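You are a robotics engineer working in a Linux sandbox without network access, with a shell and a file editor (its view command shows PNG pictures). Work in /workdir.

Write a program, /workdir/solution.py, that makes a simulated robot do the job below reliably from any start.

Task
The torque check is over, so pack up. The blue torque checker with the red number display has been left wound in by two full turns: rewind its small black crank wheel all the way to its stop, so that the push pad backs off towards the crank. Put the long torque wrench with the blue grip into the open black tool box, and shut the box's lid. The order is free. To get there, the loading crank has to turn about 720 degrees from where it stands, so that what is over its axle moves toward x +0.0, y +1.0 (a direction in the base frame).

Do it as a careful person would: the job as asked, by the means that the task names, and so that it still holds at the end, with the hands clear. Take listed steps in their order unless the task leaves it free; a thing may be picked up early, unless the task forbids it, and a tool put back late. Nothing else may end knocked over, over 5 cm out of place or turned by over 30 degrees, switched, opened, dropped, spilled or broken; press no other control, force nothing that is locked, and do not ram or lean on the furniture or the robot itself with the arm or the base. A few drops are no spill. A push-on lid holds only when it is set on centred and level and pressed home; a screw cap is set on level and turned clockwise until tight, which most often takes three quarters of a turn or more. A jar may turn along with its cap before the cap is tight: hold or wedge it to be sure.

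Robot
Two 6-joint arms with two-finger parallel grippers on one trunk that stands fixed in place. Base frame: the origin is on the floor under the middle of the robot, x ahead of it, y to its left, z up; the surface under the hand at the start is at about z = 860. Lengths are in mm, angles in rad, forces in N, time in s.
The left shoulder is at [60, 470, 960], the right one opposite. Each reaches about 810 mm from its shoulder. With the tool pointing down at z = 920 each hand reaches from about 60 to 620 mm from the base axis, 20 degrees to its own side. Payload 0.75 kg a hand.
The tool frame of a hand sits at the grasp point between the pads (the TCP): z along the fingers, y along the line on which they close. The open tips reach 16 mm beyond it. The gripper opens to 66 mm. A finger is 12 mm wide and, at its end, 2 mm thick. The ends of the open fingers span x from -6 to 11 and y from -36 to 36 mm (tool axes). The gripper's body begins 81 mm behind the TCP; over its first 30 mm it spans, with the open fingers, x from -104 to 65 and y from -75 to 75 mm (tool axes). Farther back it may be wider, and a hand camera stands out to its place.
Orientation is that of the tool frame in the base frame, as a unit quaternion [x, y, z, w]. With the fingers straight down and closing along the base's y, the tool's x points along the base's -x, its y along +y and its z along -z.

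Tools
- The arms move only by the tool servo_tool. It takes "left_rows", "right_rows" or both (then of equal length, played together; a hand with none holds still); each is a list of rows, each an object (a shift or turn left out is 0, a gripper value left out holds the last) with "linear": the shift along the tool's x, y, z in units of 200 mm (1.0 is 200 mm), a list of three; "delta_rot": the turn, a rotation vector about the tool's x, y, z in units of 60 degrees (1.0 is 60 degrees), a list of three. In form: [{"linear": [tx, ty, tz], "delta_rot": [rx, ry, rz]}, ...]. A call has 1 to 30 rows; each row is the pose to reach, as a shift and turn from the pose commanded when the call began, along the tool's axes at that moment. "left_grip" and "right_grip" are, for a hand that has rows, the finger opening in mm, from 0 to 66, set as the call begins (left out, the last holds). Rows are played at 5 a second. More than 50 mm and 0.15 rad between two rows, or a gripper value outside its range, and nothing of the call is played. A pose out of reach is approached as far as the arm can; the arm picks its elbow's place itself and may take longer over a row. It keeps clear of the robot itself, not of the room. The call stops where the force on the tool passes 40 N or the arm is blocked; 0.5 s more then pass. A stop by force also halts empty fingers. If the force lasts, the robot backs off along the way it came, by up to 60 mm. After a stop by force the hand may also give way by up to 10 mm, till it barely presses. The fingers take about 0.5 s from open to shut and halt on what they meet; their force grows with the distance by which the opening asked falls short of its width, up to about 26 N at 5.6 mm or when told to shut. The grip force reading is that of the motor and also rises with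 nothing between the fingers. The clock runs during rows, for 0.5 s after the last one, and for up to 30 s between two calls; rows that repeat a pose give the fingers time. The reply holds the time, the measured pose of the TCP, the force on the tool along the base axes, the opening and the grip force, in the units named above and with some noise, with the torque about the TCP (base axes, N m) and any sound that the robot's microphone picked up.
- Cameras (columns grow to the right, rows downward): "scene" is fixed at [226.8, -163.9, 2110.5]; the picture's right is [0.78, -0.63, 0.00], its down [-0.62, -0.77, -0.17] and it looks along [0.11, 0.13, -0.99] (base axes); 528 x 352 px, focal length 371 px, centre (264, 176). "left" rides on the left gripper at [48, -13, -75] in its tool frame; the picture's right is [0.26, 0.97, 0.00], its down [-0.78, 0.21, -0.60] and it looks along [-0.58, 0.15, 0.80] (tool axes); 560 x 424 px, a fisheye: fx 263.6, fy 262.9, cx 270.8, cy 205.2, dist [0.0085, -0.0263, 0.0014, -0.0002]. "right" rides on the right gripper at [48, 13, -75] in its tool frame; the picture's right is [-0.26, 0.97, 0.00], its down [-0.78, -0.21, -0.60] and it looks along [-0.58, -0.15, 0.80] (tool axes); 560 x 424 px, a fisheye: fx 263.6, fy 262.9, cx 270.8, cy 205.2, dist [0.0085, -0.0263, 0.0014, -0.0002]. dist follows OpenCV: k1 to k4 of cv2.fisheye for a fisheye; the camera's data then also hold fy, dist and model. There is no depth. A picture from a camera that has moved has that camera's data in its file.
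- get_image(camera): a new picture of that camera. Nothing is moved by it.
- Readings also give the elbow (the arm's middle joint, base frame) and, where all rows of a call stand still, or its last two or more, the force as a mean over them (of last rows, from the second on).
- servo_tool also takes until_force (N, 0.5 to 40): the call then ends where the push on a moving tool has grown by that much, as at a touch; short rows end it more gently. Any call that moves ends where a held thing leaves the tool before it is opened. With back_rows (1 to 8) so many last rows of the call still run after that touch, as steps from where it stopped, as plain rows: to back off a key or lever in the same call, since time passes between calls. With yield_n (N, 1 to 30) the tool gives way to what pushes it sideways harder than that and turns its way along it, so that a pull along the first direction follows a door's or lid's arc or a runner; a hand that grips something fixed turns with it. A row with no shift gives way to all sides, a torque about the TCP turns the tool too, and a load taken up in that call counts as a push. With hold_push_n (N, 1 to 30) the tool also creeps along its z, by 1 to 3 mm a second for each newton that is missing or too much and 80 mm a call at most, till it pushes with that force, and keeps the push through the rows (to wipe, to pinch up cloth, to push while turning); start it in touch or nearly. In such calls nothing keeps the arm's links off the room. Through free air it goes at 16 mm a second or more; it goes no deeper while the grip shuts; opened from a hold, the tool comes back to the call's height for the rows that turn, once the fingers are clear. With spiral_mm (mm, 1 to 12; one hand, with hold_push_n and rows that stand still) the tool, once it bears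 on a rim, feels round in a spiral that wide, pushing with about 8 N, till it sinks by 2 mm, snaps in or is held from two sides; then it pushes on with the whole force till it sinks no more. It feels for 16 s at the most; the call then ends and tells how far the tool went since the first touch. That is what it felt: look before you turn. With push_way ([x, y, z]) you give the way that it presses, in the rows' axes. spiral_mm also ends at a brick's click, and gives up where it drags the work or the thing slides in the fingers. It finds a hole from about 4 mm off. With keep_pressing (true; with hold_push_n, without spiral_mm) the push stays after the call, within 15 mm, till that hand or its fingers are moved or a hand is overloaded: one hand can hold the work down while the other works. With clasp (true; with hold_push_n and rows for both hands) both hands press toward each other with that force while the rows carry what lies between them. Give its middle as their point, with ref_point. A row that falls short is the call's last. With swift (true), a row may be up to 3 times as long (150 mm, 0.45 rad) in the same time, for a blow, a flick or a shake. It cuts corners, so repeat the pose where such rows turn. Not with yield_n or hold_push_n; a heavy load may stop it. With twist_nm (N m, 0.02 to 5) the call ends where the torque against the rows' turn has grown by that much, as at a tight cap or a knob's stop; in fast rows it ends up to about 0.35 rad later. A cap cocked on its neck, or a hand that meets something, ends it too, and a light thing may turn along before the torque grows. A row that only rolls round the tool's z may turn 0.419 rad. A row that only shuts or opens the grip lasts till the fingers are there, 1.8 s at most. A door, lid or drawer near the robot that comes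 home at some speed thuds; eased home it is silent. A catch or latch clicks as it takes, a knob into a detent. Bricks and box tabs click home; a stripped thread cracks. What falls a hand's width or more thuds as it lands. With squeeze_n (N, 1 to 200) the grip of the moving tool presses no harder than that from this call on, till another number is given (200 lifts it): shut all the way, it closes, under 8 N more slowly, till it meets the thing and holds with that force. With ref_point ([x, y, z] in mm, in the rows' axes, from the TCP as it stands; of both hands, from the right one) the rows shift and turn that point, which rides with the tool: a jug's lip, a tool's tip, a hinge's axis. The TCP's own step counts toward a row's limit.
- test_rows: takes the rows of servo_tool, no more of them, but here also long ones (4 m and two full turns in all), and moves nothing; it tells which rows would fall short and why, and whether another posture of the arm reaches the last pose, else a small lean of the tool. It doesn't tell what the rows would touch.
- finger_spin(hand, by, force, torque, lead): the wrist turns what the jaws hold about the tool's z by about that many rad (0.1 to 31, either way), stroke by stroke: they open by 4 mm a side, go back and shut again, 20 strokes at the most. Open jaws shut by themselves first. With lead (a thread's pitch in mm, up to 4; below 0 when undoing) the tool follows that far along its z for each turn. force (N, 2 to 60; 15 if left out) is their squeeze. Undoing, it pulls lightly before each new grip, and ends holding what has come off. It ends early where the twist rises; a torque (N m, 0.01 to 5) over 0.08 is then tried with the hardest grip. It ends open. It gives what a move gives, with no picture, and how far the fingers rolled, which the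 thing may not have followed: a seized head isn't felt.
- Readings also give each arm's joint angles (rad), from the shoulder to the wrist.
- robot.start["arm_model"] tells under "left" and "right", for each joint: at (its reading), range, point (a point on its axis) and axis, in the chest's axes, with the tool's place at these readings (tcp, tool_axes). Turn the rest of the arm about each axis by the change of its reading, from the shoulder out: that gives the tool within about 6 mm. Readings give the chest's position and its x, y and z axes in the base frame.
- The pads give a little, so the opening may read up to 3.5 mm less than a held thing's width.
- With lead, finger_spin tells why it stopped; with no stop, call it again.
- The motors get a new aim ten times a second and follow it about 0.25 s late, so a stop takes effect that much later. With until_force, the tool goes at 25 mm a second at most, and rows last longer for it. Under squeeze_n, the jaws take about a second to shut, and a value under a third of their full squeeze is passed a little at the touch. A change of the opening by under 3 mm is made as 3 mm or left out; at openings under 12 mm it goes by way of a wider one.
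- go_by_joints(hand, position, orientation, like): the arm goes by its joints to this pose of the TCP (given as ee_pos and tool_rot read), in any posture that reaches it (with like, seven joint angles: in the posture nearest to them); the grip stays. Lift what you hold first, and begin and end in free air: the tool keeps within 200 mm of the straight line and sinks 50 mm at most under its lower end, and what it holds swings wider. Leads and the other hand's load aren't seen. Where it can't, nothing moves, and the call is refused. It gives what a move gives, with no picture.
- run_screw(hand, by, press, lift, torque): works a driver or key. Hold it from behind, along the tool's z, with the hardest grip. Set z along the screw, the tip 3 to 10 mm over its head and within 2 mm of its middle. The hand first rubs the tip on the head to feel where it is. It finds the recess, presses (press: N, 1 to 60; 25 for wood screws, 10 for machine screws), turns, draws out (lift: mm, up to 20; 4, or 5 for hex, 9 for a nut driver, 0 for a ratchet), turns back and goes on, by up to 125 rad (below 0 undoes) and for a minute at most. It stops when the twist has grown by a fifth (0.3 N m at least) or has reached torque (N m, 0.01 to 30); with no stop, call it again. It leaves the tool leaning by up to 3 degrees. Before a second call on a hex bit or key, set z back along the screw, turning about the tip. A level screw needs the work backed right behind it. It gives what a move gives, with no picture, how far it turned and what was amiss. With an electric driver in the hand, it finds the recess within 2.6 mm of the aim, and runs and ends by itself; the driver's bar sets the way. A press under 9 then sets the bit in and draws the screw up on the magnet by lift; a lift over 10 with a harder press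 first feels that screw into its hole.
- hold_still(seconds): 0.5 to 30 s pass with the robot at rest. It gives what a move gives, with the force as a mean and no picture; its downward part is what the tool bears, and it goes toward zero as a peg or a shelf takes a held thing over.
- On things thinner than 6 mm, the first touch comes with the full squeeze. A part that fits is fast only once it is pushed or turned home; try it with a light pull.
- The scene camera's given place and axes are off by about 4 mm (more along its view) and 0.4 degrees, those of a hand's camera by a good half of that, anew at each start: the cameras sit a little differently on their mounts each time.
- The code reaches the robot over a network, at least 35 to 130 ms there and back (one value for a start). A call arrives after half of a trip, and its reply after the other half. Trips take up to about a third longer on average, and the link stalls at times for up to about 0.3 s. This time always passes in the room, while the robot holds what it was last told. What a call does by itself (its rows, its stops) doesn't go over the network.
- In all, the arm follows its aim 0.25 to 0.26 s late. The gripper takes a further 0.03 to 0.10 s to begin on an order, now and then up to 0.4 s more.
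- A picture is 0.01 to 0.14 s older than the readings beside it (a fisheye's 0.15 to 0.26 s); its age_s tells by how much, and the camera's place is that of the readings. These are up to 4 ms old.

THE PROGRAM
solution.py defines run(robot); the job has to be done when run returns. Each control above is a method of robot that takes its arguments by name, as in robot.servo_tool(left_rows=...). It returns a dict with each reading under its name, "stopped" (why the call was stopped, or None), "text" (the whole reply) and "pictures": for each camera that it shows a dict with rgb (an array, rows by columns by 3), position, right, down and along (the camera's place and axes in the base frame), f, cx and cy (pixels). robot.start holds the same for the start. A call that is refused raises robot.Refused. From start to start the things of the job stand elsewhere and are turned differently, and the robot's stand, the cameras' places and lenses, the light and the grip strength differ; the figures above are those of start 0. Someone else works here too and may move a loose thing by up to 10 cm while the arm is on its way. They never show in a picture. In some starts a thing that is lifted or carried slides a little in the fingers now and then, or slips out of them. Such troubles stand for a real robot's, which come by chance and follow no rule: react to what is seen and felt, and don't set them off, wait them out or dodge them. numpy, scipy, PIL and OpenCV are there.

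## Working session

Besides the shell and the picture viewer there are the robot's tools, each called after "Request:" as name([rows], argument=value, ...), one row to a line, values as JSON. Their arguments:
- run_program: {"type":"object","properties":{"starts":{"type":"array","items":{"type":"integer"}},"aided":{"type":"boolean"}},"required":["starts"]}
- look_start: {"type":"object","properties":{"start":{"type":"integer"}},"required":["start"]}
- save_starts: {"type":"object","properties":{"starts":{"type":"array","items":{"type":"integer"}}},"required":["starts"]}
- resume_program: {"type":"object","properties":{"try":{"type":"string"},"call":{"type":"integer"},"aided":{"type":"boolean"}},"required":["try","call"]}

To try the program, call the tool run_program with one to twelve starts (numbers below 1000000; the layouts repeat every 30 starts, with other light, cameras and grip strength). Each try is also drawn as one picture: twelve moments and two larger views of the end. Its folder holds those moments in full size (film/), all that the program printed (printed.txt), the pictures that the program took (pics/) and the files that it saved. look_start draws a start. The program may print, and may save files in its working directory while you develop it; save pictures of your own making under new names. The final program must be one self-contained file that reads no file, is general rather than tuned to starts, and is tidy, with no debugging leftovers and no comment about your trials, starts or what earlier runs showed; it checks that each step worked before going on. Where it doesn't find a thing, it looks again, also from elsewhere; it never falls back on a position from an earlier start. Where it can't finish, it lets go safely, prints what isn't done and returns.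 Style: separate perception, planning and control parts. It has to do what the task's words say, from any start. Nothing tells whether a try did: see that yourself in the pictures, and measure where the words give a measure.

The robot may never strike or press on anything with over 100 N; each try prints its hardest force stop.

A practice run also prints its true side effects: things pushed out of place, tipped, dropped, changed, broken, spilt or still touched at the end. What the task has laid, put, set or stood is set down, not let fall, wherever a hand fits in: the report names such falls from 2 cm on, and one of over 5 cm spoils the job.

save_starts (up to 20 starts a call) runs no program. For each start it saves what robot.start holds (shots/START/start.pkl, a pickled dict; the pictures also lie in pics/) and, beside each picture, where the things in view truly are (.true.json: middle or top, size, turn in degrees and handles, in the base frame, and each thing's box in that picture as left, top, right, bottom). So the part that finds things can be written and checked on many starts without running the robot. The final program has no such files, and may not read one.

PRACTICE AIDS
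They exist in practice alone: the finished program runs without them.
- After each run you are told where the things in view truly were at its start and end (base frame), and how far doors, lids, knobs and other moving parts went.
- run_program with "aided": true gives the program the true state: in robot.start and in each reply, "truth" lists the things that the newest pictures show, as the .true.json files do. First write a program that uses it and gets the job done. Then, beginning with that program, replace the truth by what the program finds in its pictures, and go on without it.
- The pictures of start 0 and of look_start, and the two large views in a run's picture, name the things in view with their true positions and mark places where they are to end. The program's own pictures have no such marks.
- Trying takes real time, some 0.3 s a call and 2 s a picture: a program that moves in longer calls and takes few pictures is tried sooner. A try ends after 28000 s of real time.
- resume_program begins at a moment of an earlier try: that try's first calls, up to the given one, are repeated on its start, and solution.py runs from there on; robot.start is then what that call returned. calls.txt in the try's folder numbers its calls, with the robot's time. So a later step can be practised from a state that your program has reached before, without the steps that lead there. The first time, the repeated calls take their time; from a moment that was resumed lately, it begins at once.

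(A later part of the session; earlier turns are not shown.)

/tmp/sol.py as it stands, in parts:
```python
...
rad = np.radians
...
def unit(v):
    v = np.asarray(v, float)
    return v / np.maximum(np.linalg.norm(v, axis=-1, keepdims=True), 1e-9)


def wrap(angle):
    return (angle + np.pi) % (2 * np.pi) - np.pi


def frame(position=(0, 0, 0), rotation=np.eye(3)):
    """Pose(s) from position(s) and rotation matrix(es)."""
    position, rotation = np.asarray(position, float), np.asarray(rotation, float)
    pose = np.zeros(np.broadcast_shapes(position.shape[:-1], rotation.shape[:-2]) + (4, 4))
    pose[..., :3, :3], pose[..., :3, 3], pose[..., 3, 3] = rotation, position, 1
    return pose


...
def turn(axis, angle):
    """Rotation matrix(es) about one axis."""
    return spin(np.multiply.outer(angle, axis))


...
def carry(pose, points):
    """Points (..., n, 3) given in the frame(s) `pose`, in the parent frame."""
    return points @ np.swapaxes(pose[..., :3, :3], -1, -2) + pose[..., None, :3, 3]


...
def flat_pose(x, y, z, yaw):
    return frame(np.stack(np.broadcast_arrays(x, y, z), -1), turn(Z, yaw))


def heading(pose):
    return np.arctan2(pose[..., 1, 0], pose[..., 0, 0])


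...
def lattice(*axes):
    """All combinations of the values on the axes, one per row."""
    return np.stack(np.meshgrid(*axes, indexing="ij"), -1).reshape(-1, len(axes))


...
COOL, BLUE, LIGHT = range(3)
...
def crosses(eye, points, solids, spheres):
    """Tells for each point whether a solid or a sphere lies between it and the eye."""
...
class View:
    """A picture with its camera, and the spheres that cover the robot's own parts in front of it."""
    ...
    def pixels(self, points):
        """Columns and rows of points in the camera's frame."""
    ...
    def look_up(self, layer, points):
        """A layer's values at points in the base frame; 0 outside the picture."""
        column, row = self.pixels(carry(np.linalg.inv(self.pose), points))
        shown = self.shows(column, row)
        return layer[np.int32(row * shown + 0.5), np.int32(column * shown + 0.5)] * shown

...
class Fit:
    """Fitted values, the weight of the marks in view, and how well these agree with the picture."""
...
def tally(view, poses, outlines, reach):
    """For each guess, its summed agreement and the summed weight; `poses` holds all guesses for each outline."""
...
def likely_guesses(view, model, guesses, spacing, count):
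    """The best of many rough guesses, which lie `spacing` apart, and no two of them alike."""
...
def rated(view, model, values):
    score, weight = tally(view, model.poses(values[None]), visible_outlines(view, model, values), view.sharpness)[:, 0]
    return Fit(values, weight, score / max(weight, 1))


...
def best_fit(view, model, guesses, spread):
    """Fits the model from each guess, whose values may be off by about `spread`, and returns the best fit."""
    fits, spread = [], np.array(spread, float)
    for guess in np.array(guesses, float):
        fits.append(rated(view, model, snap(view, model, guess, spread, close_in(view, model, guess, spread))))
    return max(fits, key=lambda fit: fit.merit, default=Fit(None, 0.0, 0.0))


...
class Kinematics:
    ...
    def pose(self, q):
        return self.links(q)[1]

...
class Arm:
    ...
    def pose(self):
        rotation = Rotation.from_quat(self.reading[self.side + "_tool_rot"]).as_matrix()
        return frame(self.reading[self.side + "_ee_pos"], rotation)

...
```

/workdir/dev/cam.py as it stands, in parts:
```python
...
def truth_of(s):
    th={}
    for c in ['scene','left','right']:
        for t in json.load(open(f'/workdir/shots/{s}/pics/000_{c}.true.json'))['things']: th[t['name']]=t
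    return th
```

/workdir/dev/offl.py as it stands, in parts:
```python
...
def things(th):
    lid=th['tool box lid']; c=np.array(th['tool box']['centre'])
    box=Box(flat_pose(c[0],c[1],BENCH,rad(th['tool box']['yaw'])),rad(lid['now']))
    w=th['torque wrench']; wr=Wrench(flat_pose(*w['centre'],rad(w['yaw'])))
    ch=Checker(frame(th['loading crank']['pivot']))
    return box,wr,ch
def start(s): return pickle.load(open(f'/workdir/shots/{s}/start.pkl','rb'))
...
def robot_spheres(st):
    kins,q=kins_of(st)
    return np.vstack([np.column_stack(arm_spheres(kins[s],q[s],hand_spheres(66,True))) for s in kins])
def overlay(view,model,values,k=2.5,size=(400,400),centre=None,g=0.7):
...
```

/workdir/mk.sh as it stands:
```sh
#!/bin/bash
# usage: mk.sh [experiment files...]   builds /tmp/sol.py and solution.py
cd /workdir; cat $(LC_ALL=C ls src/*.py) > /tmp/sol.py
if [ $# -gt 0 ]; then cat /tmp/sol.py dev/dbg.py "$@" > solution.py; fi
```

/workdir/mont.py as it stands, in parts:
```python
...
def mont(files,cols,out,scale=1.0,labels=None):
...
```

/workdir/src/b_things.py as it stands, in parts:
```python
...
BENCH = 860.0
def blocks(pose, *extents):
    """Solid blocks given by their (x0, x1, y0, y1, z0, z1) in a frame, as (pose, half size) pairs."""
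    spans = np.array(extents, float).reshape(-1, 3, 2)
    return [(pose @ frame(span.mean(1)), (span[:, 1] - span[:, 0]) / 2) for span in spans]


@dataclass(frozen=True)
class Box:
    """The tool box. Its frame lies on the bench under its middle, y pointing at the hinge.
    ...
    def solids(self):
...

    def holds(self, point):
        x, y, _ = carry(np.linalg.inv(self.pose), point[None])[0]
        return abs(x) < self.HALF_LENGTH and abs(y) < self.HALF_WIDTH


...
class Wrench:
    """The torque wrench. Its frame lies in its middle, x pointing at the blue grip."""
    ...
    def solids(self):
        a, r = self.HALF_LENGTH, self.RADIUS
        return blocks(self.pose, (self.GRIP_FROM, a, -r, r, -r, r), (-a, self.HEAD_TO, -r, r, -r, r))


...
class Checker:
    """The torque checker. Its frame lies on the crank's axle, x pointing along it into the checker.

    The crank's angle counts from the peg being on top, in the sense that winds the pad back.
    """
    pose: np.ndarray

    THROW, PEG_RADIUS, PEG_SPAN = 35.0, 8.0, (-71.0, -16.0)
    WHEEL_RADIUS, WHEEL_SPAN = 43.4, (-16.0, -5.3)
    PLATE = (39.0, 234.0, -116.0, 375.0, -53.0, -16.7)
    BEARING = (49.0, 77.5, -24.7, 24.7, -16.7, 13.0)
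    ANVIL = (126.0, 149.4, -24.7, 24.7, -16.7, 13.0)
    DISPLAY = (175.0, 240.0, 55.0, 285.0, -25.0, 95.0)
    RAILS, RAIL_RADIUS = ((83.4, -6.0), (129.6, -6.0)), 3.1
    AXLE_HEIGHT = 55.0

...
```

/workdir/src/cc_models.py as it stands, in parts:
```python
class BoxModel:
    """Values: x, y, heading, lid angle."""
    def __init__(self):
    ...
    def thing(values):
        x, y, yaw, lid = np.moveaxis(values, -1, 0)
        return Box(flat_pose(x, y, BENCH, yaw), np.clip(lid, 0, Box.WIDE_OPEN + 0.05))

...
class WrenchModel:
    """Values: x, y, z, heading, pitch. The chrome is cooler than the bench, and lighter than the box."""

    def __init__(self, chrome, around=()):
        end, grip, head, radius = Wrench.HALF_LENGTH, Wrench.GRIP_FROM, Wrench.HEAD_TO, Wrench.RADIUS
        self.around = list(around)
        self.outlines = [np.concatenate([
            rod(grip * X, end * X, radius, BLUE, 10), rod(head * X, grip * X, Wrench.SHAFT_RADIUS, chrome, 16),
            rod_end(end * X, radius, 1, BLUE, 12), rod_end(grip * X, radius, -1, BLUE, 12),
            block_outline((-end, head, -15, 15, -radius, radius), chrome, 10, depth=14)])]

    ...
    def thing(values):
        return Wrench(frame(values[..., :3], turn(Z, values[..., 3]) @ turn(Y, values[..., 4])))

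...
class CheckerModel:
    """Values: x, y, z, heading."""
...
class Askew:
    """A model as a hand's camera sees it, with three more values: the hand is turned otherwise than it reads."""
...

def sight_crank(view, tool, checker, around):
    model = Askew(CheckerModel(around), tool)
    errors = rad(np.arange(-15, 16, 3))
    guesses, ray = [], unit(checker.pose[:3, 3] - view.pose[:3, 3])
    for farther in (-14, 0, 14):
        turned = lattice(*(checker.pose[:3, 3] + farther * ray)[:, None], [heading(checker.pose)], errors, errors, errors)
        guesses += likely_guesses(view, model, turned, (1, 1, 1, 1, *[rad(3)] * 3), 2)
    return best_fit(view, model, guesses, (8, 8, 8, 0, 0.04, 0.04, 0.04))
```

View /workdir/v/m0.png

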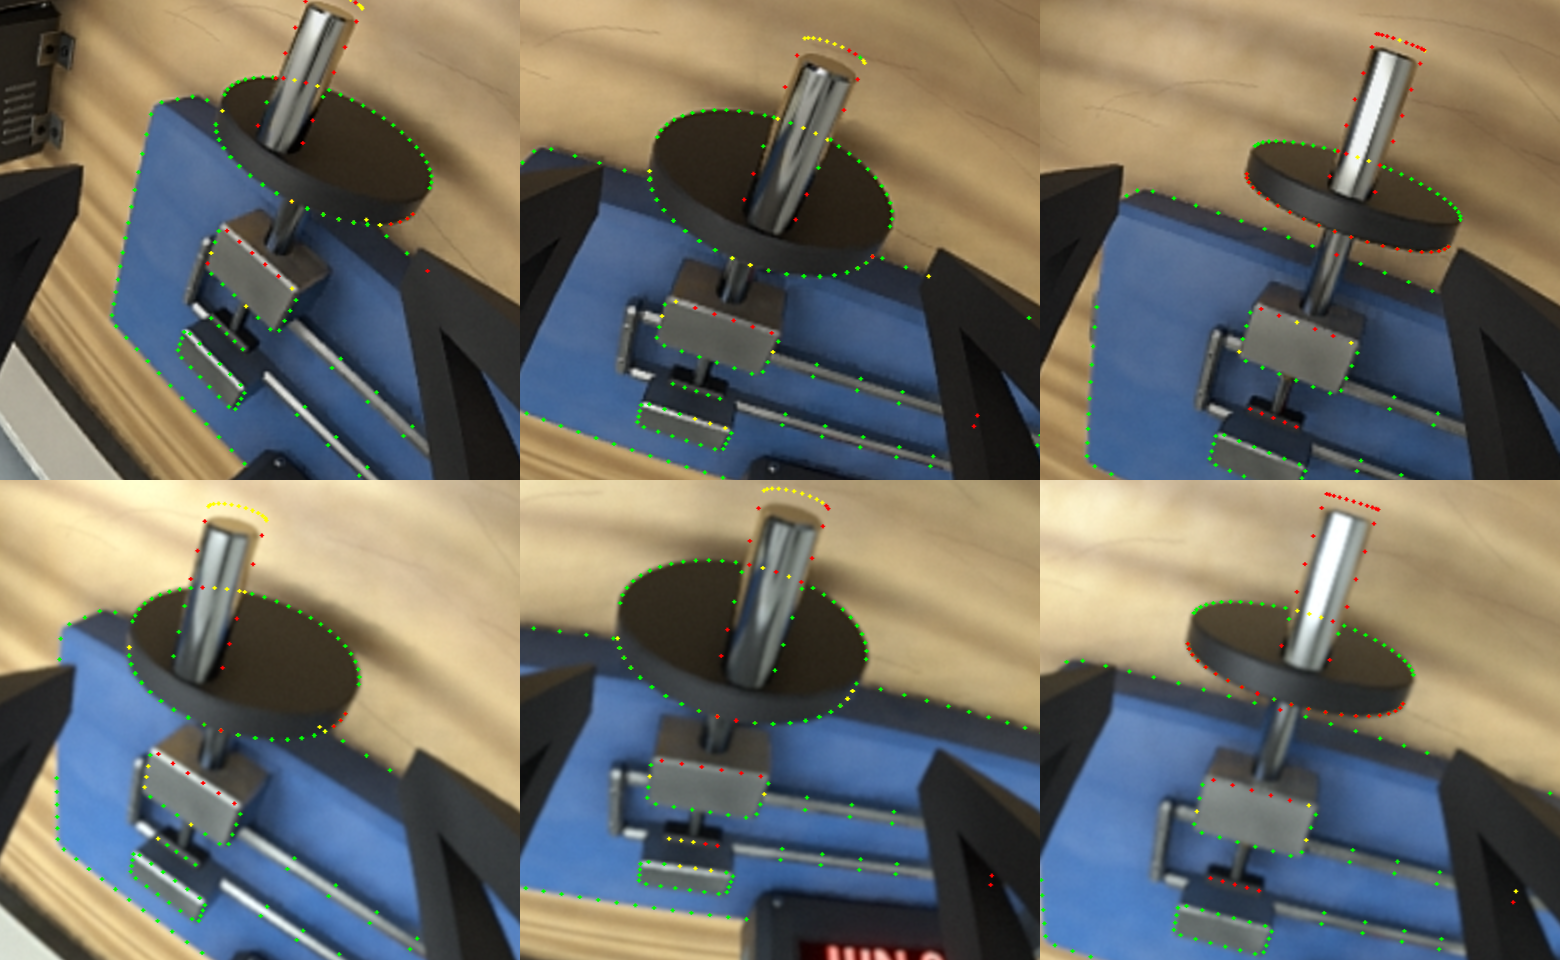

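```bash
cd /workdir && sed -i 's/(-71.0, -16.0)/(-68.0, -16.0)/' src/b_things.py && python3 - <<'EOF'
p='src/cc_models.py'; s=open(p).read()
a=s.index('def sight_crank')
s=s[:a].rstrip()+'\n'
s=s.replace('''    def __init__(self, chrome, around=()):''','''    def __init__(self, chrome, around):''')
open(p,'w').write(s)
open('src/cd_finders.py','w').write('''

# ---- finding things with the scene camera ----------------------------------------------

BENCH_X, BENCH_Y = (200, 760), (-700, 700)


def bench_guesses(view, layer, probes, step, step_turn):
    """Places and headings (x, y, heading) all over the bench, and a layer's values at their probe points."""
    guesses = lattice(np.arange(*BENCH_X, step), np.arange(*BENCH_Y, step), np.arange(0, 2 * np.pi, step_turn))
    poses = flat_pose(guesses[:, 0], guesses[:, 1], 0, guesses[:, 2])
    return guesses, view.look_up(layer, carry(poses, probes))


def grey_layer(view):
    return (view.shades[COOL] > -1.5) & (view.shades[COOL] < 0.8)


def find_box(view, lid_angles, last=None):
    """The box with its lid near one of the angles, or None. It is first sought where it was last seen."""
    model, spread, step, step_turn = BoxModel(), (12, 12, 0.08, 0.1), 18, rad(7.5)
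    if last is not None:
        fit = best_fit(view, model, [(*last.pose[:2, 3], heading(last.pose), lid) for lid in lid_angles], spread)
        if fit.quality > 0.45:
            return model.thing(fit.values)
    probes = lattice((-130, 0, 130), (-50, 50), [BENCH + 80])
    places, grey = bench_guesses(view, grey_layer(view), probes, step, step_turn)
    places = places[grey.mean(1) > 0.8]
    guesses = [guess for lid in lid_angles for guess in
               likely_guesses(view, model, np.insert(places, 3, lid, 1), (step, step, step_turn, 1), 4)]
    fit = best_fit(view, model, guesses, spread)
    return model.thing(fit.values) if fit.quality > 0.3 else None


def find_checker(view, around):
    model, step, step_turn, height = CheckerModel(around), 14, rad(6), BENCH + Checker.AXLE_HEIGHT
    probes = lattice((60, 190), (-90, -45, 45, 90), [height + Checker.PLATE[-1]])
    places, blue = bench_guesses(view, view.shades[BLUE] > 1, probes, step, step_turn)
    guesses = np.insert(places[blue.mean(1) > 0.3], 2, height, 1)
    fit = best_fit(view, model, likely_guesses(view, model, guesses, (step, step, 1, step_turn), 6), (10, 10, 0, 0.06))
    return model.thing(fit.values) if fit.quality > 0.3 else None


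def find_wrench(view, box, around):
    """The wrench lying on the bench or in the box, or None."""
    step, step_turn, height = 8, rad(7.5), BENCH + Wrench.RADIUS
    probes = lattice((-30, 0, 30), (-30, 0, 30), [height])
    grips, blue = bench_guesses(view, view.shades[BLUE], probes, step, step_turn)
    blue = blue.reshape(-1, 3, 3).mean(1)
    grips = grips[blue[:, 1] - blue[:, ::2].max(1) > 0.5]
    to_middle = turn(Z, grips[:, 2]) @ X * -(Wrench.GRIP_FROM + Wrench.HALF_LENGTH) / 2
    guesses = np.column_stack([grips[:, :2] + to_middle[:, :2], np.zeros((len(grips), 3))])
    guesses[:, 2], guesses[:, 3] = height, grips[:, 2]
    inside, fits = box.holds(guesses[:, :3]), []
    for chrome, some in ((COOL, guesses[~inside]), (LIGHT, guesses[inside] + (0, 0, box.FLOOR, 0, 0))):
        model = WrenchModel(chrome, around + box.solids())
        fits.append(best_fit(view, model, likely_guesses(view, model, some, (step, step, 1, step_turn, 1), 4),
                             (8, 8, 0, 0.08, 0)))
    fit = max(fits, key=lambda fit: fit.merit)
    print('   wrench fit', len(guesses), [(round(f.weight), round(f.quality, 2)) for f in fits])
    return WrenchModel.thing(fit.values) if fit.quality > 0.35 and fit.weight > 25 else None


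def find_clutter(view, known):
    """Blocks around the small grey things on the bench that are none of the known solids."""
    step, height = 6, 66
    xs, ys = np.arange(*BENCH_X, step), np.arange(*BENCH_Y, step)
    cells = lattice(xs, ys, [BENCH + height / 2])
    grown = [(pose, half + 14) for pose, half in known]
    grey = view.look_up(grey_layer(view), cells) & ~crosses(view.pose[:3, 3], cells, grown, view.robot_spheres)
    grey = cv2.morphologyEx(np.uint8(grey).reshape(len(xs), len(ys)), cv2.MORPH_OPEN, np.ones((5, 5)))
    clutter = []
    for border in cv2.findContours(grey, cv2.RETR_EXTERNAL, cv2.CHAIN_APPROX_SIMPLE)[0]:
        middle, size, degrees = cv2.minAreaRect(np.float32(border[:, 0, ::-1] * step + (xs[0], ys[0])))
        if max(size) < 220:
            x, y = np.divide(size, 2)
            clutter += blocks(flat_pose(*middle, BENCH, rad(degrees)), (-x, x, -y, y, 0, height))
    return clutter


# ---- close looks with a hand's camera --------------------------------------------------

def sight_crank(view, tool, checker, around):
    """The checker where the arm's readings would have it, and its crank's angle; or None."""
    model, errors = Askew(CheckerModel(around), tool), rad(np.arange(-15, 16, 3))
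    guesses, ray = [], unit(checker.pose[:3, 3] - view.pose[:3, 3])
    for farther in (-14, 0, 14):
        turned = lattice(*(checker.pose[:3, 3] + farther * ray)[:, None], [heading(checker.pose)], errors, errors, errors)
        guesses += likely_guesses(view, model, turned, (1, 1, 1, 1, *[rad(3)] * 3), 2)
    fit = best_fit(view, model, guesses, (8, 8, 8, 0, 0.04, 0.04, 0.04))
    if fit.quality < 0.4:
        return None
    return CheckerModel.thing(fit.values[:-3]), peg_angle(view, model.poses(fit.values)[0])


def peg_angle(view, pose):
    """The crank's angle at which the peg covers the most chrome, which is neither wood nor dark."""
    chrome = np.clip(np.minimum(view.shades[COOL] + 1.3, view.shades[LIGHT] - 9), -1, 1) * (view.shades[BLUE] < 2)
    ring = turn(X, np.arange(12) * np.pi / 6) @ Z * (Checker.PEG_RADIUS - 1)
    corners = np.vstack([Checker.peg(0, x) + ring for x in Checker.PEG_SPAN])
    angles, covered = rad(np.arange(0, 360, 2)), []
    for peg in carry(np.linalg.inv(view.pose) @ pose @ frame(rotation=turn(-X, angles)), corners):
        hull = cv2.convexHull(np.int32(np.column_stack(view.pixels(peg)) + 0.5))
        covered.append(chrome[cv2.fillConvexPoly(np.zeros(chrome.shape, np.uint8), hull, 1) > 0].sum())
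    return wrap(angles[np.argmax(covered)])
''')
p='src/b_things.py'; s=open(p).read()
a=s.index('    def holds(self, point)'); b=s.index('@dataclass(frozen=True)\nclass Wrench')
s=s[:a]+'''    def holds(self, points):
        """Tells for each point whether it lies within the walls."""
        return (np.abs(carry(np.linalg.inv(self.pose), points)[..., :2]) < (self.HALF_LENGTH, self.HALF_WIDTH)).all(-1)


'''+s[b:]
open(p,'w').write(s)
EOF
./mk.sh; cd dev; cat > t_find.py <<'EOF'
from offl import *
ims=[]
for s in map(int,sys.argv[1:]):
    st=start(s); th=truth_of(s); box,wr,ch=things(th); v=View(st['pictures']['scene'],robot_spheres(st)); t=time.time()
    b=find_box(v,[Box.WIDE_OPEN]); t1=time.time(); c=find_checker(v,b.solids()); t2=time.time(); w=find_wrench(v,b,c.solids() if c else []); t3=time.time()
    E=lambda a,b: None if a is None else np.r_[a.pose[:2,3]-b.pose[:2,3],np.degrees(wrap(heading(a.pose)-heading(b.pose)))].round(1)
    qb=rated(v,BoxModel(),np.r_[b.pose[:2,3],heading(b.pose),b.lid]); qc=rated(v,CheckerModel(b.solids()),np.r_[c.pose[:3,3],heading(c.pose)]) if c else Fit(0,0,0)
    cl=find_clutter(v,b.solids()+(c.solids() if c else [])+blocks(w.pose,(-166,166,-13,13,-13,13)))
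    bat=np.array(th['tool battery']['centre']) if 'tool battery' in th else np.zeros(3)
    print(s,'box',E(b,box),'%.0f q%.2f'%(np.degrees(b.lid),qb.quality),'chk',E(c,ch),'w%.0f q%.2f'%(qc.weight,qc.quality),'wr',E(w,wr),'t %.1f %.1f %.1f'%(t1-t,t2-t1,t3-t2),[((p[:2,3]-bat[:2]).round().tolist(),(2*h[:2]).round().tolist()) for p,h in cl])
EOF
python3 t_find.py 0 1 2 3 4 5 6 7 8 9 > /tmp/a.txt & python3 t_find.py 10 11 12 13 14 15 16 17 18 19 > /tmp/b.txt; wait; cat /tmp/a.txt /tmp/b.txt
```

```text
   wrench fit 12720 [(82, np.float64(0.57)), (58, np.float64(0.2))]
0 box [ 7.1  2.7 -0.1] 105 q0.71 chk [10.1  5.7 -0.3] w225 q0.62 wr [ 3.8  1.2 -0.8] t 1.1 2.3 1.4 [([252.0, 57.0], [48.0, 12.0]), ([252.0, -54.0], [54.0, 12.0]), ([249.0, 156.0], [90.0, 18.0]), ([129.0, 633.0], [48.0, 90.0]), ([9.0, 0.0], [66.0, 42.0])]
   wrench fit 10278 [(82, np.float64(0.54)), (80, np.float64(0.18))]
1 box [4.8 0.8 0.3] 105 q0.68 chk [ 7.8  5.5 -0.1] w222 q0.59 wr [ 5.3 -1.6 -1. ] t 1.3 1.8 1.4 [([7.0, -3.0], [66.0, 42.0])]
   wrench fit 13108 [(82, np.float64(0.44)), (69, np.float64(0.12))]
2 box [-1.5  0.9  0.1] 105 q0.61 chk [ 2.5  0.5 -0.3] w240 q0.64 wr [-7.7  1.3  1.1] t 1.2 2.2 1.4 [([82.0, 397.0], [192.0, 156.0]), ([-2.0, 7.0], [48.0, 48.0])]
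   wrench fit 11936 [(82, np.float64(0.55)), (82, np.float64(0.24))]
3 box [ 3.   6.7 -0.4] 105 q0.52 chk [ 8.4  5.1 -0.6] w223 q0.62 wr [ 2.5  7.7 -1.8] t 1.1 1.8 1.1 [([3.0, 4.0], [60.0, 42.0])]
   wrench fit 15606 [(82, np.float64(0.58)), (77, np.float64(0.21))]
4 box [-3.  -0.4 -0.4] 105 q0.58 chk [-0.4 -3.5 -0.4] w250 q0.63 wr [-1.3  0.5  0.3] t 1.2 1.9 1.0 [([80.0, 376.0], [192.0, 156.0]), ([-7.0, 1.0], [66.0, 42.0]), ([-289.0, -206.0], [36.0, 42.0])]
   wrench fit 9340 [(82, np.float64(0.49)), (64, np.float64(0.19))]
5 box [ 2.9  5.8 -0.9] 106 q0.58 chk [ 8.6  6.9 -1.2] w183 q0.54 wr [3.9 3.5 2.1] t 1.3 1.5 1.2 [([5.0, -2.0], [66.0, 42.0])]
   wrench fit 11820 [(82, np.float64(0.48)), (50, np.float64(0.08))]
6 box [-2.7 -0.8  0.7] 105 q0.53 chk [-2.2 -3.4  0.1] w207 q0.55 wr [ 5.6  5.5 -0.8] t 1.3 1.8 1.5 [([1.0, 1.0], [60.0, 54.0])]
   wrench fit 10756 [(82, np.float64(0.53)), (64, np.float64(0.17))]
7 box [-13.6   6.1   0.2] 106 q0.64 chk [-11.    3.7  -0.2] w232 q0.61 wr [-8.5  7.7 -0.9] t 1.3 2.2 1.3 [([199.0, 159.0], [30.0, 18.0]), ([199.0, 57.0], [30.0, 18.0]), ([196.0, -45.0], [30.0, 24.0]), ([-11.0, 6.0], [72.0, 54.0])]
   wrench fit 10970 [(82, np.float64(0.51)), (78, np.float64(0.13))]
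8 box [-3.4 -1.9 -0.1] 105 q0.55 chk [-3.4 -1.8  0.1] w200 q0.63 wr [ 0.8 -0.2 -0.4] t 1.2 1.7 1.7 [([149.0, 354.0], [162.0, 18.0]), ([-1.0, -3.0], [60.0, 54.0])]
   wrench fit 13738 [(82, np.float64(0.53)), (42, np.float64(0.34))]
9 box [-4.9  6.3  0.3] 105 q0.62 chk [-0.8  6.2 -0.2] w223 q0.65 wr [-2.1  7.9 -1.4] t 1.0 2.3 1.3 [([78.0, 297.0], [174.0, 156.0]), ([-6.0, 6.0], [60.0, 36.0]), ([-282.0, 873.0], [90.0, 36.0])]
   wrench fit 12288 [(82, np.float64(0.54)), (80, np.float64(0.22))]
10 box [-4.6 -0.1  0.2] 105 q0.62 chk [-5.8 -2.3  0.4] w246 q0.64 wr [ 1.1 -0.6  1.9] t 1.4 2.1 1.4 [([80.0, 492.0], [186.0, 156.0]), ([-1.0, 0.0], [66.0, 42.0]), ([-331.0, -129.0], [156.0, 138.0])]
   wrench fit 11368 [(82, np.float64(0.53)), (82, np.float64(0.26))]
11 box [-8.9 -7.2  0.6] 105 q0.58 chk [-9.1 -8.7  0.4] w249 q0.61 wr [-4.2 -8.7 -1.4] t 0.9 2.3 1.3 [([75.0, 355.0], [174.0, 150.0]), ([-6.0, -8.0], [60.0, 36.0])]
   wrench fit 9088 [(74, np.float64(0.49)), (0, 0.0)]
12 box [ 5.  -2.3  0.1] 105 q0.67 chk [ 7.1 -2.4  0.2] w243 q0.59 wr [ 5.7 -2.8 -1.4] t 1.4 1.9 1.1 [([11.0, -6.0], [60.0, 48.0])]
   wrench fit 13098 [(82, np.float64(0.55)), (59, np.float64(0.14))]
13 box [-1.4  1.3  0.1] 105 q0.59 chk [-0.7 -1.1 -0.2] w235 q0.62 wr [ 2.   3.  -1.1] t 1.1 1.9 1.2 [([4.0, 0.0], [66.0, 48.0])]
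   wrench fit 11056 [(82, np.float64(0.57)), (73, np.float64(0.14))]
14 box [-0.9  8.1  0.1] 105 q0.63 chk [1.  9.3 0.1] w203 q0.61 wr [4.2 7.5 1.3] t 1.2 1.8 1.2 [([203.0, 460.0], [168.0, 30.0]), ([2.0, 4.0], [72.0, 48.0])]
   wrench fit 10362 [(82, np.float64(0.57)), (65, np.float64(0.24))]
15 box [5.4 3.4 0. ] 105 q0.55 chk [10.2  3.7 -0.3] w232 q0.61 wr [ 1.6  3.1 -1.6] t 1.1 2.0 1.2 [([16.0, 25.0], [24.0, 24.0])]
   wrench fit 9820 [(82, np.float64(0.56)), (76, np.float64(0.13))]
16 box [-0.9 -0.   0.3] 105 q0.61 chk [ 0.2 -1.7 -0.2] w233 q0.62 wr [-4.  -0.4  1.8] t 1.3 2.2 1.1 [([1.0, -2.0], [66.0, 42.0])]
   wrench fit 10504 [(82, np.float64(0.55)), (75, np.float64(0.14))]
17 box [ 1.   0.  -0.3] 105 q0.62 chk [ 5.6 -1.4 -0.3] w246 q0.62 wr [-3.9  2.5 -0.5] t 1.2 2.2 1.3 [([137.0, 453.0], [174.0, 156.0]), ([2.0, -3.0], [54.0, 42.0]), ([-259.0, 993.0], [210.0, 84.0])]
   wrench fit 16300 [(82, np.float64(0.53)), (54, np.float64(0.24))]
18 box [-5.6 -2.6  0.3] 105 q0.61 chk [-2.6 -3.3 -0.2] w248 q0.62 wr [-2.4 -3.   1.9] t 1.1 2.2 1.4 [([79.0, 320.0], [192.0, 150.0]), ([-5.0, -4.0], [60.0, 42.0])]
   wrench fit 10822 [(20, np.float64(0.52)), (78, np.float64(0.2))]Traceback (most recent call last):
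  File "/workdir/dev/t_find.py", line 8, in <module>
    cl=find_clutter(v,b.solids()+(c.solids() if c else [])+blocks(w.pose,(-166,166,-13,13,-13,13)))
                                                                  ^^^^^^
AttributeError: 'NoneType' object has no attribute 'pose'
```

```bash
cd /workdir/dev && cat > t_wr.py <<'EOF'
from offl import *
import glob
st=start(19); box,wr,ch=things(truth_of(19)); v=View(st['pictures']['scene'],robot_spheres(st))
ims=[overlay(v,WrenchModel(COOL,box.solids()),np.r_[wr.pose[:3,3],heading(wr.pose),0],3,(560,424),g=1)]
print(glob.glob('/workdir/runs/007_start*/pics/*right.png'))
for p in ['007_start0/pics/000','007_start9/pics/000']: pass
fs=sorted(glob.glob('/workdir/runs/007_start9/pics/*right.png'))[1:6]
mont(ims+[cv2.imread(f) for f in fs],3,'/workdir/v/m0.png',labels=['19']+[f[-13:] for f in fs])
EOF
python3 t_wr.py; cut -c1-200 ../runs/007_start9/log.txt | head -8
```

```text
['/workdir/runs/007_start9/pics/022_right.png', '/workdir/runs/007_start9/pics/038_right.png', '/workdir/runs/007_start9/pics/011_right.png', '/workdir/runs/007_start9/pics/016_right.png', '/workdir/runs/007_start9/pics/000_right.png', '/workdir/runs/007_start9/pics/006_right.png', '/workdir/runs/007_start9/pics/027_right.png', '/workdir/runs/007_start0/pics/079_right.png', '/workdir/runs/007_start0/pics/052_right.png', '/workdir/runs/007_start0/pics/061_right.png', '/workdir/runs/007_start0/pics/000_right.png', '/workdir/runs/007_start0/pics/065_right.png', '/workdir/runs/007_start0/pics/055_right.png', '/workdir/runs/007_start0/pics/091_right.png', '/workdir/runs/007_start0/pics/070_right.png', '/workdir/runs/007_start5/pics/018_right.png', '/workdir/runs/007_start5/pics/039_right.png', '/workdir/runs/007_start5/pics/011_right.png', '/workdir/runs/007_start5/pics/000_right.png',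 '/workdir/runs/007_start5/pics/024_right.png', '/workdir/runs/007_start5/pics/007_right.png', '/workdir/runs/007_start5/pics/030_right.png']
hover t 7.7 p [ 398.4 -106.   987.9] lag [ -1.5  -0.7 -17.8] o 46.0 F [-2.4 -1.8 -8.6] W [441.0, -108.0, 873.0] 177.0 0 [860.0, 886.0] lid 105.0 [383.0, 160.0] []
down t 12.6 p [ 400.3 -106.2  887.9] lag [ 3.5  0.5 10. ] o 46.0 F [1.8 2.8 4. ] W [446.0, -102.0, 873.0] 176.0 0 [860.0, 886.0] lid 105.0 [383.0, 160.0] []
shut t 13.9 p [ 399.9 -107.3  882. ] lag [ 3.1 -0.6  4.1] o 23.2 F [ 4.1  4.3 10.6] W [445.0, -97.0, 873.0] 174.0 0 [860.0, 886.0] lid 105.0 [383.0, 160.0] []
up t 16.4 p [ 397.1 -106.3  959.1] lag [0. 0. 0.] o 0.0 F [-2.3 -0.3 -1.6] W [441.0, -98.0, 873.0] 175.0 0 [860.0, 886.0] lid 105.0 [383.0, 160.0] ['stopped in row 6 (right hand): the held thing left 
over t 24.2 p [ 376.   106.6 1086.2] lag [-2.9  0.1  0.5] o 0.0 F [-18.9 -25.5 -12.3] W [441.0, -98.0, 873.0] 175.0 0 [860.0, 886.0] lid 105.0 [383.0, 160.0] []
 lower t 26.1 p [ 374.5  106.6 1033.7] lag [-0.3 -1.1  5.8] o 0.0 F [3.8 4.8 6.9] W [441.0, -98.0, 873.0] 175.0 0 [860.0, 886.0] lid 105.0 [383.0, 160.0] []
 lower t 27.7 p [374.6 106.1 981.8] lag [ 0.6 -0.4  4.3] o 0.0 F [ -8.  -12.5  -1. ] W [441.0, -98.0, 873.0] 175.0 0 [860.0, 886.0] lid 105.0 [383.0, 160.0] []
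 lower t 29.3 p [375.6 105.3 936.7] lag [ 1.  -2.4  2.1] o 0.0 F [-17.1 -27.4  -4.8] W [441.0, -98.0, 873.0] 175.0 0 [860.0, 886.0] lid 105.0 [383.0, 160.0] []
```

View /workdir/v/m0.png

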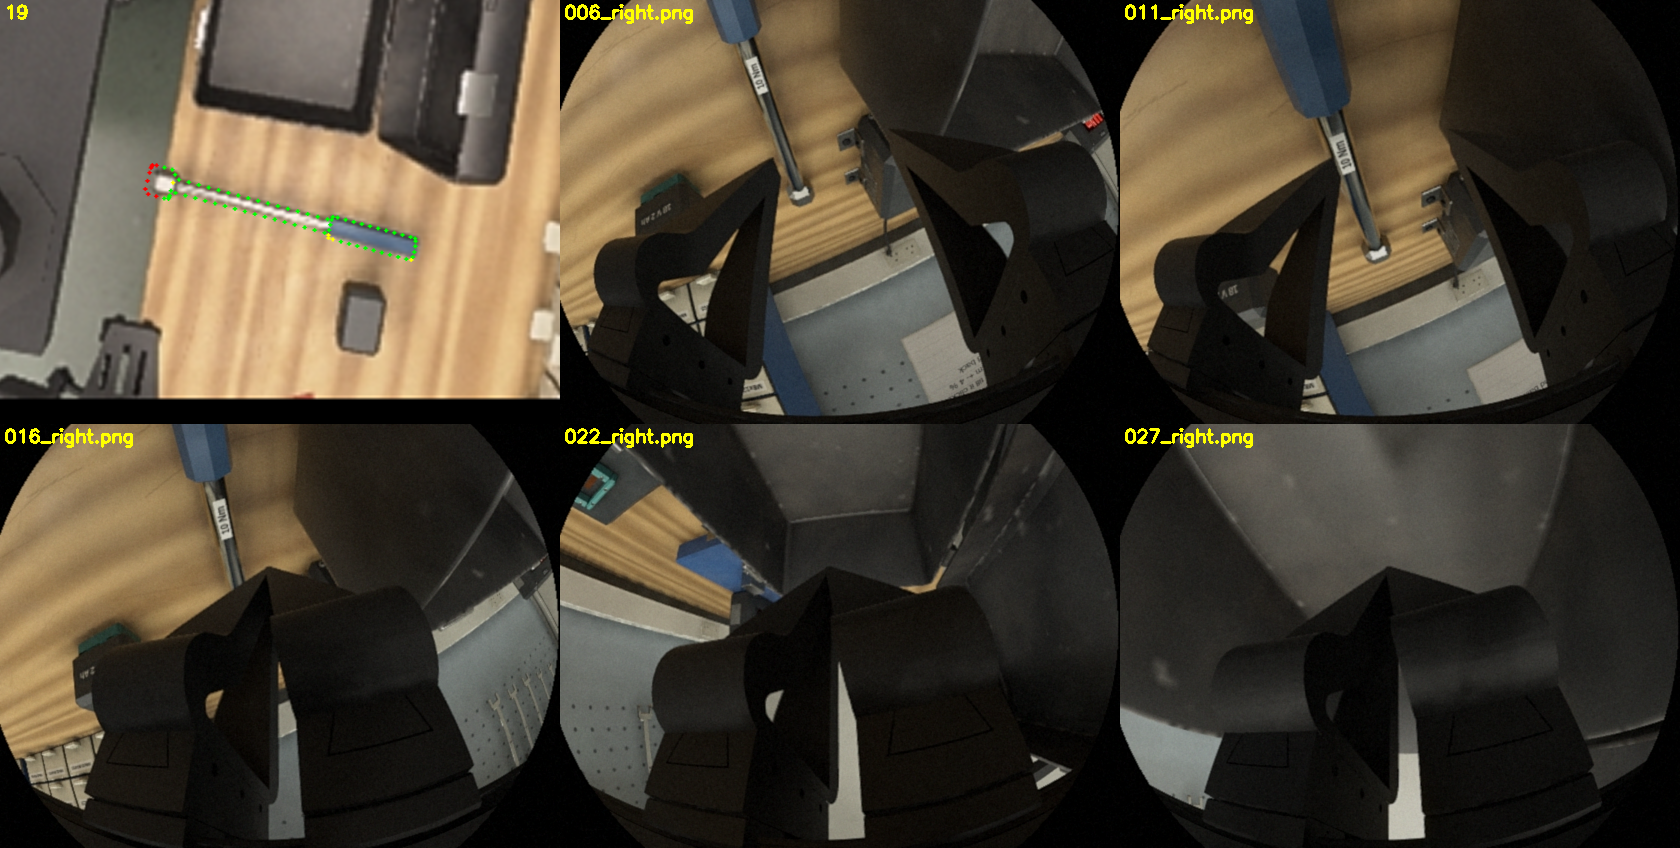

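```bash
cd /workdir/dev && python3 - <<'EOF'
from offl import *
import glob
for s in range(20):
    st=start(s); box,wr,ch=things(truth_of(s)); v=View(st['pictures']['scene'],robot_spheres(st))
    g=v.look_up(v.shades[COOL],carry(wr.pose,lattice(np.arange(85,150,10),np.arange(-15,16,3),[8]))).reshape(7,-1).max(1).mean()
    f=np.median(v.look_up(v.shades[COOL],carry(box.pose,lattice(np.arange(-150,150,20),np.arange(-50,50,20),[4]))))
    w=np.median(v.look_up(v.shades[COOL],carry(wr.pose,lattice(np.arange(-100,150,20),[-40,40],[-13]))))
    base=v.look_up(v.shades[COOL],lattice(np.arange(-60,100,20),np.arange(-300,300,40),[880])); 
    print(s,'grip %.1f floor %.1f wood %.1f base %.1f'%(g,f,w,np.median(base)),end=' | ')
fs=[f'/workdir/runs/007_start0/pics/{n}_right.png' for n in('052','055','065','079')]+sorted(glob.glob('/workdir/runs/007_start0/pics/0[67]*scene.png'))[:2]
mont(fs,3,'/workdir/v/m0.png',labels=[f[-13:] for f in fs])
EOF
```

```text
0 grip 2.8 floor -0.3 wood -3.4 base 0.0 | 1 grip 1.6 floor -1.0 wood -4.2 base -0.4 | 2 grip 2.6 floor -0.2 wood -3.5 base 0.1 | 3 grip 2.2 floor -0.9 wood -4.4 base -0.4 | 4 grip 2.6 floor -0.3 wood -3.7 base 0.0 | 5 grip 2.0 floor -0.8 wood -3.8 base -0.2 | 6 grip 2.1 floor -0.8 wood -4.0 base 0.0 | 7 grip 2.9 floor 0.0 wood -2.9 base 0.2 | 8 grip 2.8 floor -0.0 wood -3.0 base 0.2 | 9 grip 2.4 floor -0.7 wood -4.2 base -0.2 | 10 grip 2.5 floor -0.3 wood -3.4 base 0.1 | 11 grip 1.9 floor -0.8 wood -4.2 base -0.3 | 12 grip 1.8 floor -1.0 wood -4.3 base -0.4 | 13 grip 2.5 floor -0.4 wood -3.9 base -0.1 | 14 grip 3.0 floor 0.0 wood -3.0 base 0.2 | 15 grip 3.2 floor 0.4 wood -2.5 base 0.5 | 16 grip 2.8 floor 0.0 wood -3.0 base 0.2 | 17 grip 1.6 floor -1.2 wood -4.1 base -0.5 | 18 grip 2.2 floor -0.8 wood -4.1 base -0.2 | 19 grip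 2.0 floor -0.8 wood -4.0 base -0.3 | 
```

View /workdir/v/m0.png

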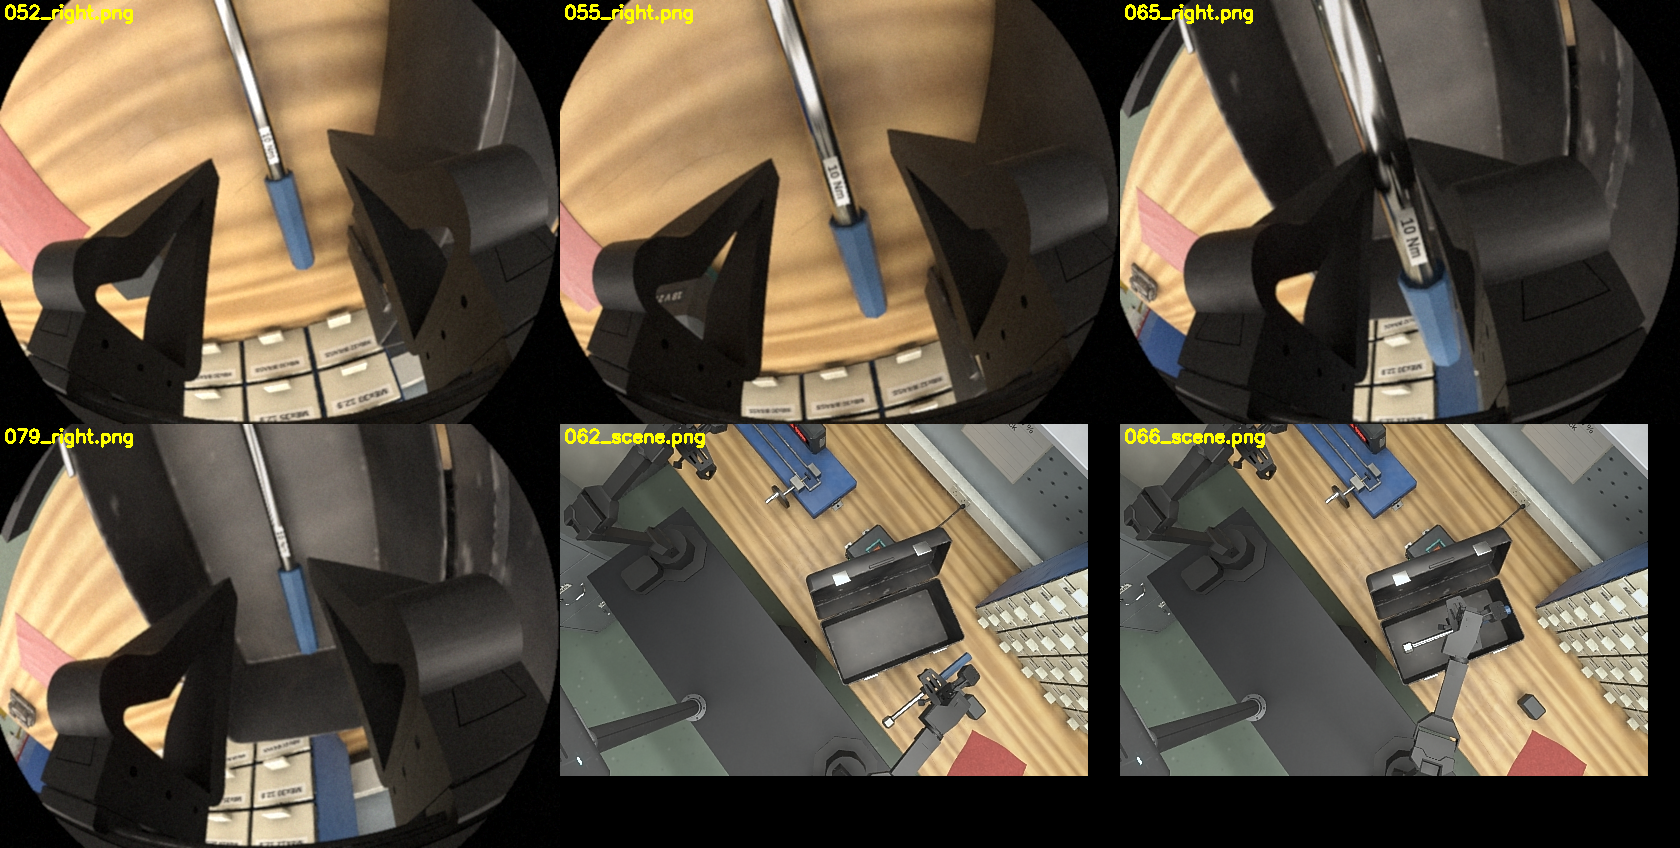

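```bash
cd /workdir/dev && python3 - <<'EOF'
from offl import *
import sol
st=start(19); box,wr,ch=things(truth_of(19)); v=View(st['pictures']['scene'],robot_spheres(st))
print(wr.pose[:3,3],np.degrees(heading(wr.pose)))
old=sol.likely_guesses
def lg(view,model,g,sp,n):
    r=old(view,model,g,sp,n); o=[x[::2] for x in model.outlines]
    print(np.array(r),tally(view,model.poses(np.array(r)),o,4)); d=np.linalg.norm(g[:,:2]-wr.pose[:2,3],axis=1)+100*np.abs(wrap(g[:,3]-heading(wr.pose))); k=np.argsort(d)[:4]; print(g[k],tally(view,model.poses(g[k]),o,4))
    print([ (f.values,f.weight,f.quality) for f in [best_fit(view,model,[x],(8,8,0,.08,0)) for x in r]])
    return r
sol.likely_guesses=lg
find_wrench(v,box,ch.solids())
EOF
```

```text
[ 442. -371.  873.] -5.0
[[592.   631.   873.     4.71   0.  ]
 [584.   479.   873.     4.71   0.  ]
 [584.   473.   873.     1.57   0.  ]
 [584.   607.   873.     4.71   0.  ]] [[24.45 23.68 23.23 22.96]
 [36.   41.   41.   39.  ]]
[[ 445.98 -372.99  873.      6.15    0.  ]
 [ 437.98 -372.99  873.      6.15    0.  ]
 [ 445.98 -364.99  873.      6.15    0.  ]
 [ 437.98 -364.99  873.      6.15    0.  ]] [[21.42 21.13 21.42 22.08]
 [41.   41.   41.   41.  ]]
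[(array([587.08, 630.76, 873.  ,   4.69,   0.  ]), np.float64(13.0), np.float64(0.385042483990009)), (array([584.18, 479.02, 873.  ,   4.71,   0.  ]), np.float64(16.0), np.float64(0.3897927403450012)), (array([584.72, 470.25, 873.  ,   1.57,   0.  ]), np.float64(32.0), np.float64(0.3759118616580963)), (array([584.  , 606.99, 873.  ,   4.72,   0.  ]), np.float64(9.0), np.float64(0.37171104219224715))]
[[ 496.99 -225.98  877.      4.84    0.  ]
 [ 467.99 -241.75  877.      5.11    0.  ]
 [ 451.99 -241.75  877.      5.11    0.  ]
 [ 451.99 -241.75  877.      5.11    0.  ]] [[ 7.77  5.29  3.4   3.4 ]
 [40.   41.   41.   41.  ]]
[[ 451.99 -241.75  877.      5.11    0.  ]
 [ 459.99 -241.75  877.      5.11    0.  ]
 [ 467.99 -241.75  877.      5.11    0.  ]
 [ 475.99 -241.75  877.      5.11    0.  ]] [[ 3.4   5.13  5.29  4.09]
 [41.   41.   41.   41.  ]]
[(array([ 506.02, -215.75,  877.  ,    4.79,    0.  ]), np.float64(78.0), np.float64(0.19850584176870492)), (array([ 461.75, -235.39,  877.  ,    5.1 ,    0.  ]), np.float64(80.0), np.float64(0.08123892545700073)), (array([ 454.62, -235.7 ,  877.  ,    5.15,    0.  ]), np.float64(80.0), np.float64(0.09591704607009888)), (array([ 454.62, -235.7 ,  877.  ,    5.15,    0.  ]), np.float64(80.0), np.float64(0.09591704607009888))]
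   wrench fit 10822 [(32, np.float64(0.38)), (78, np.float64(0.2))]
```

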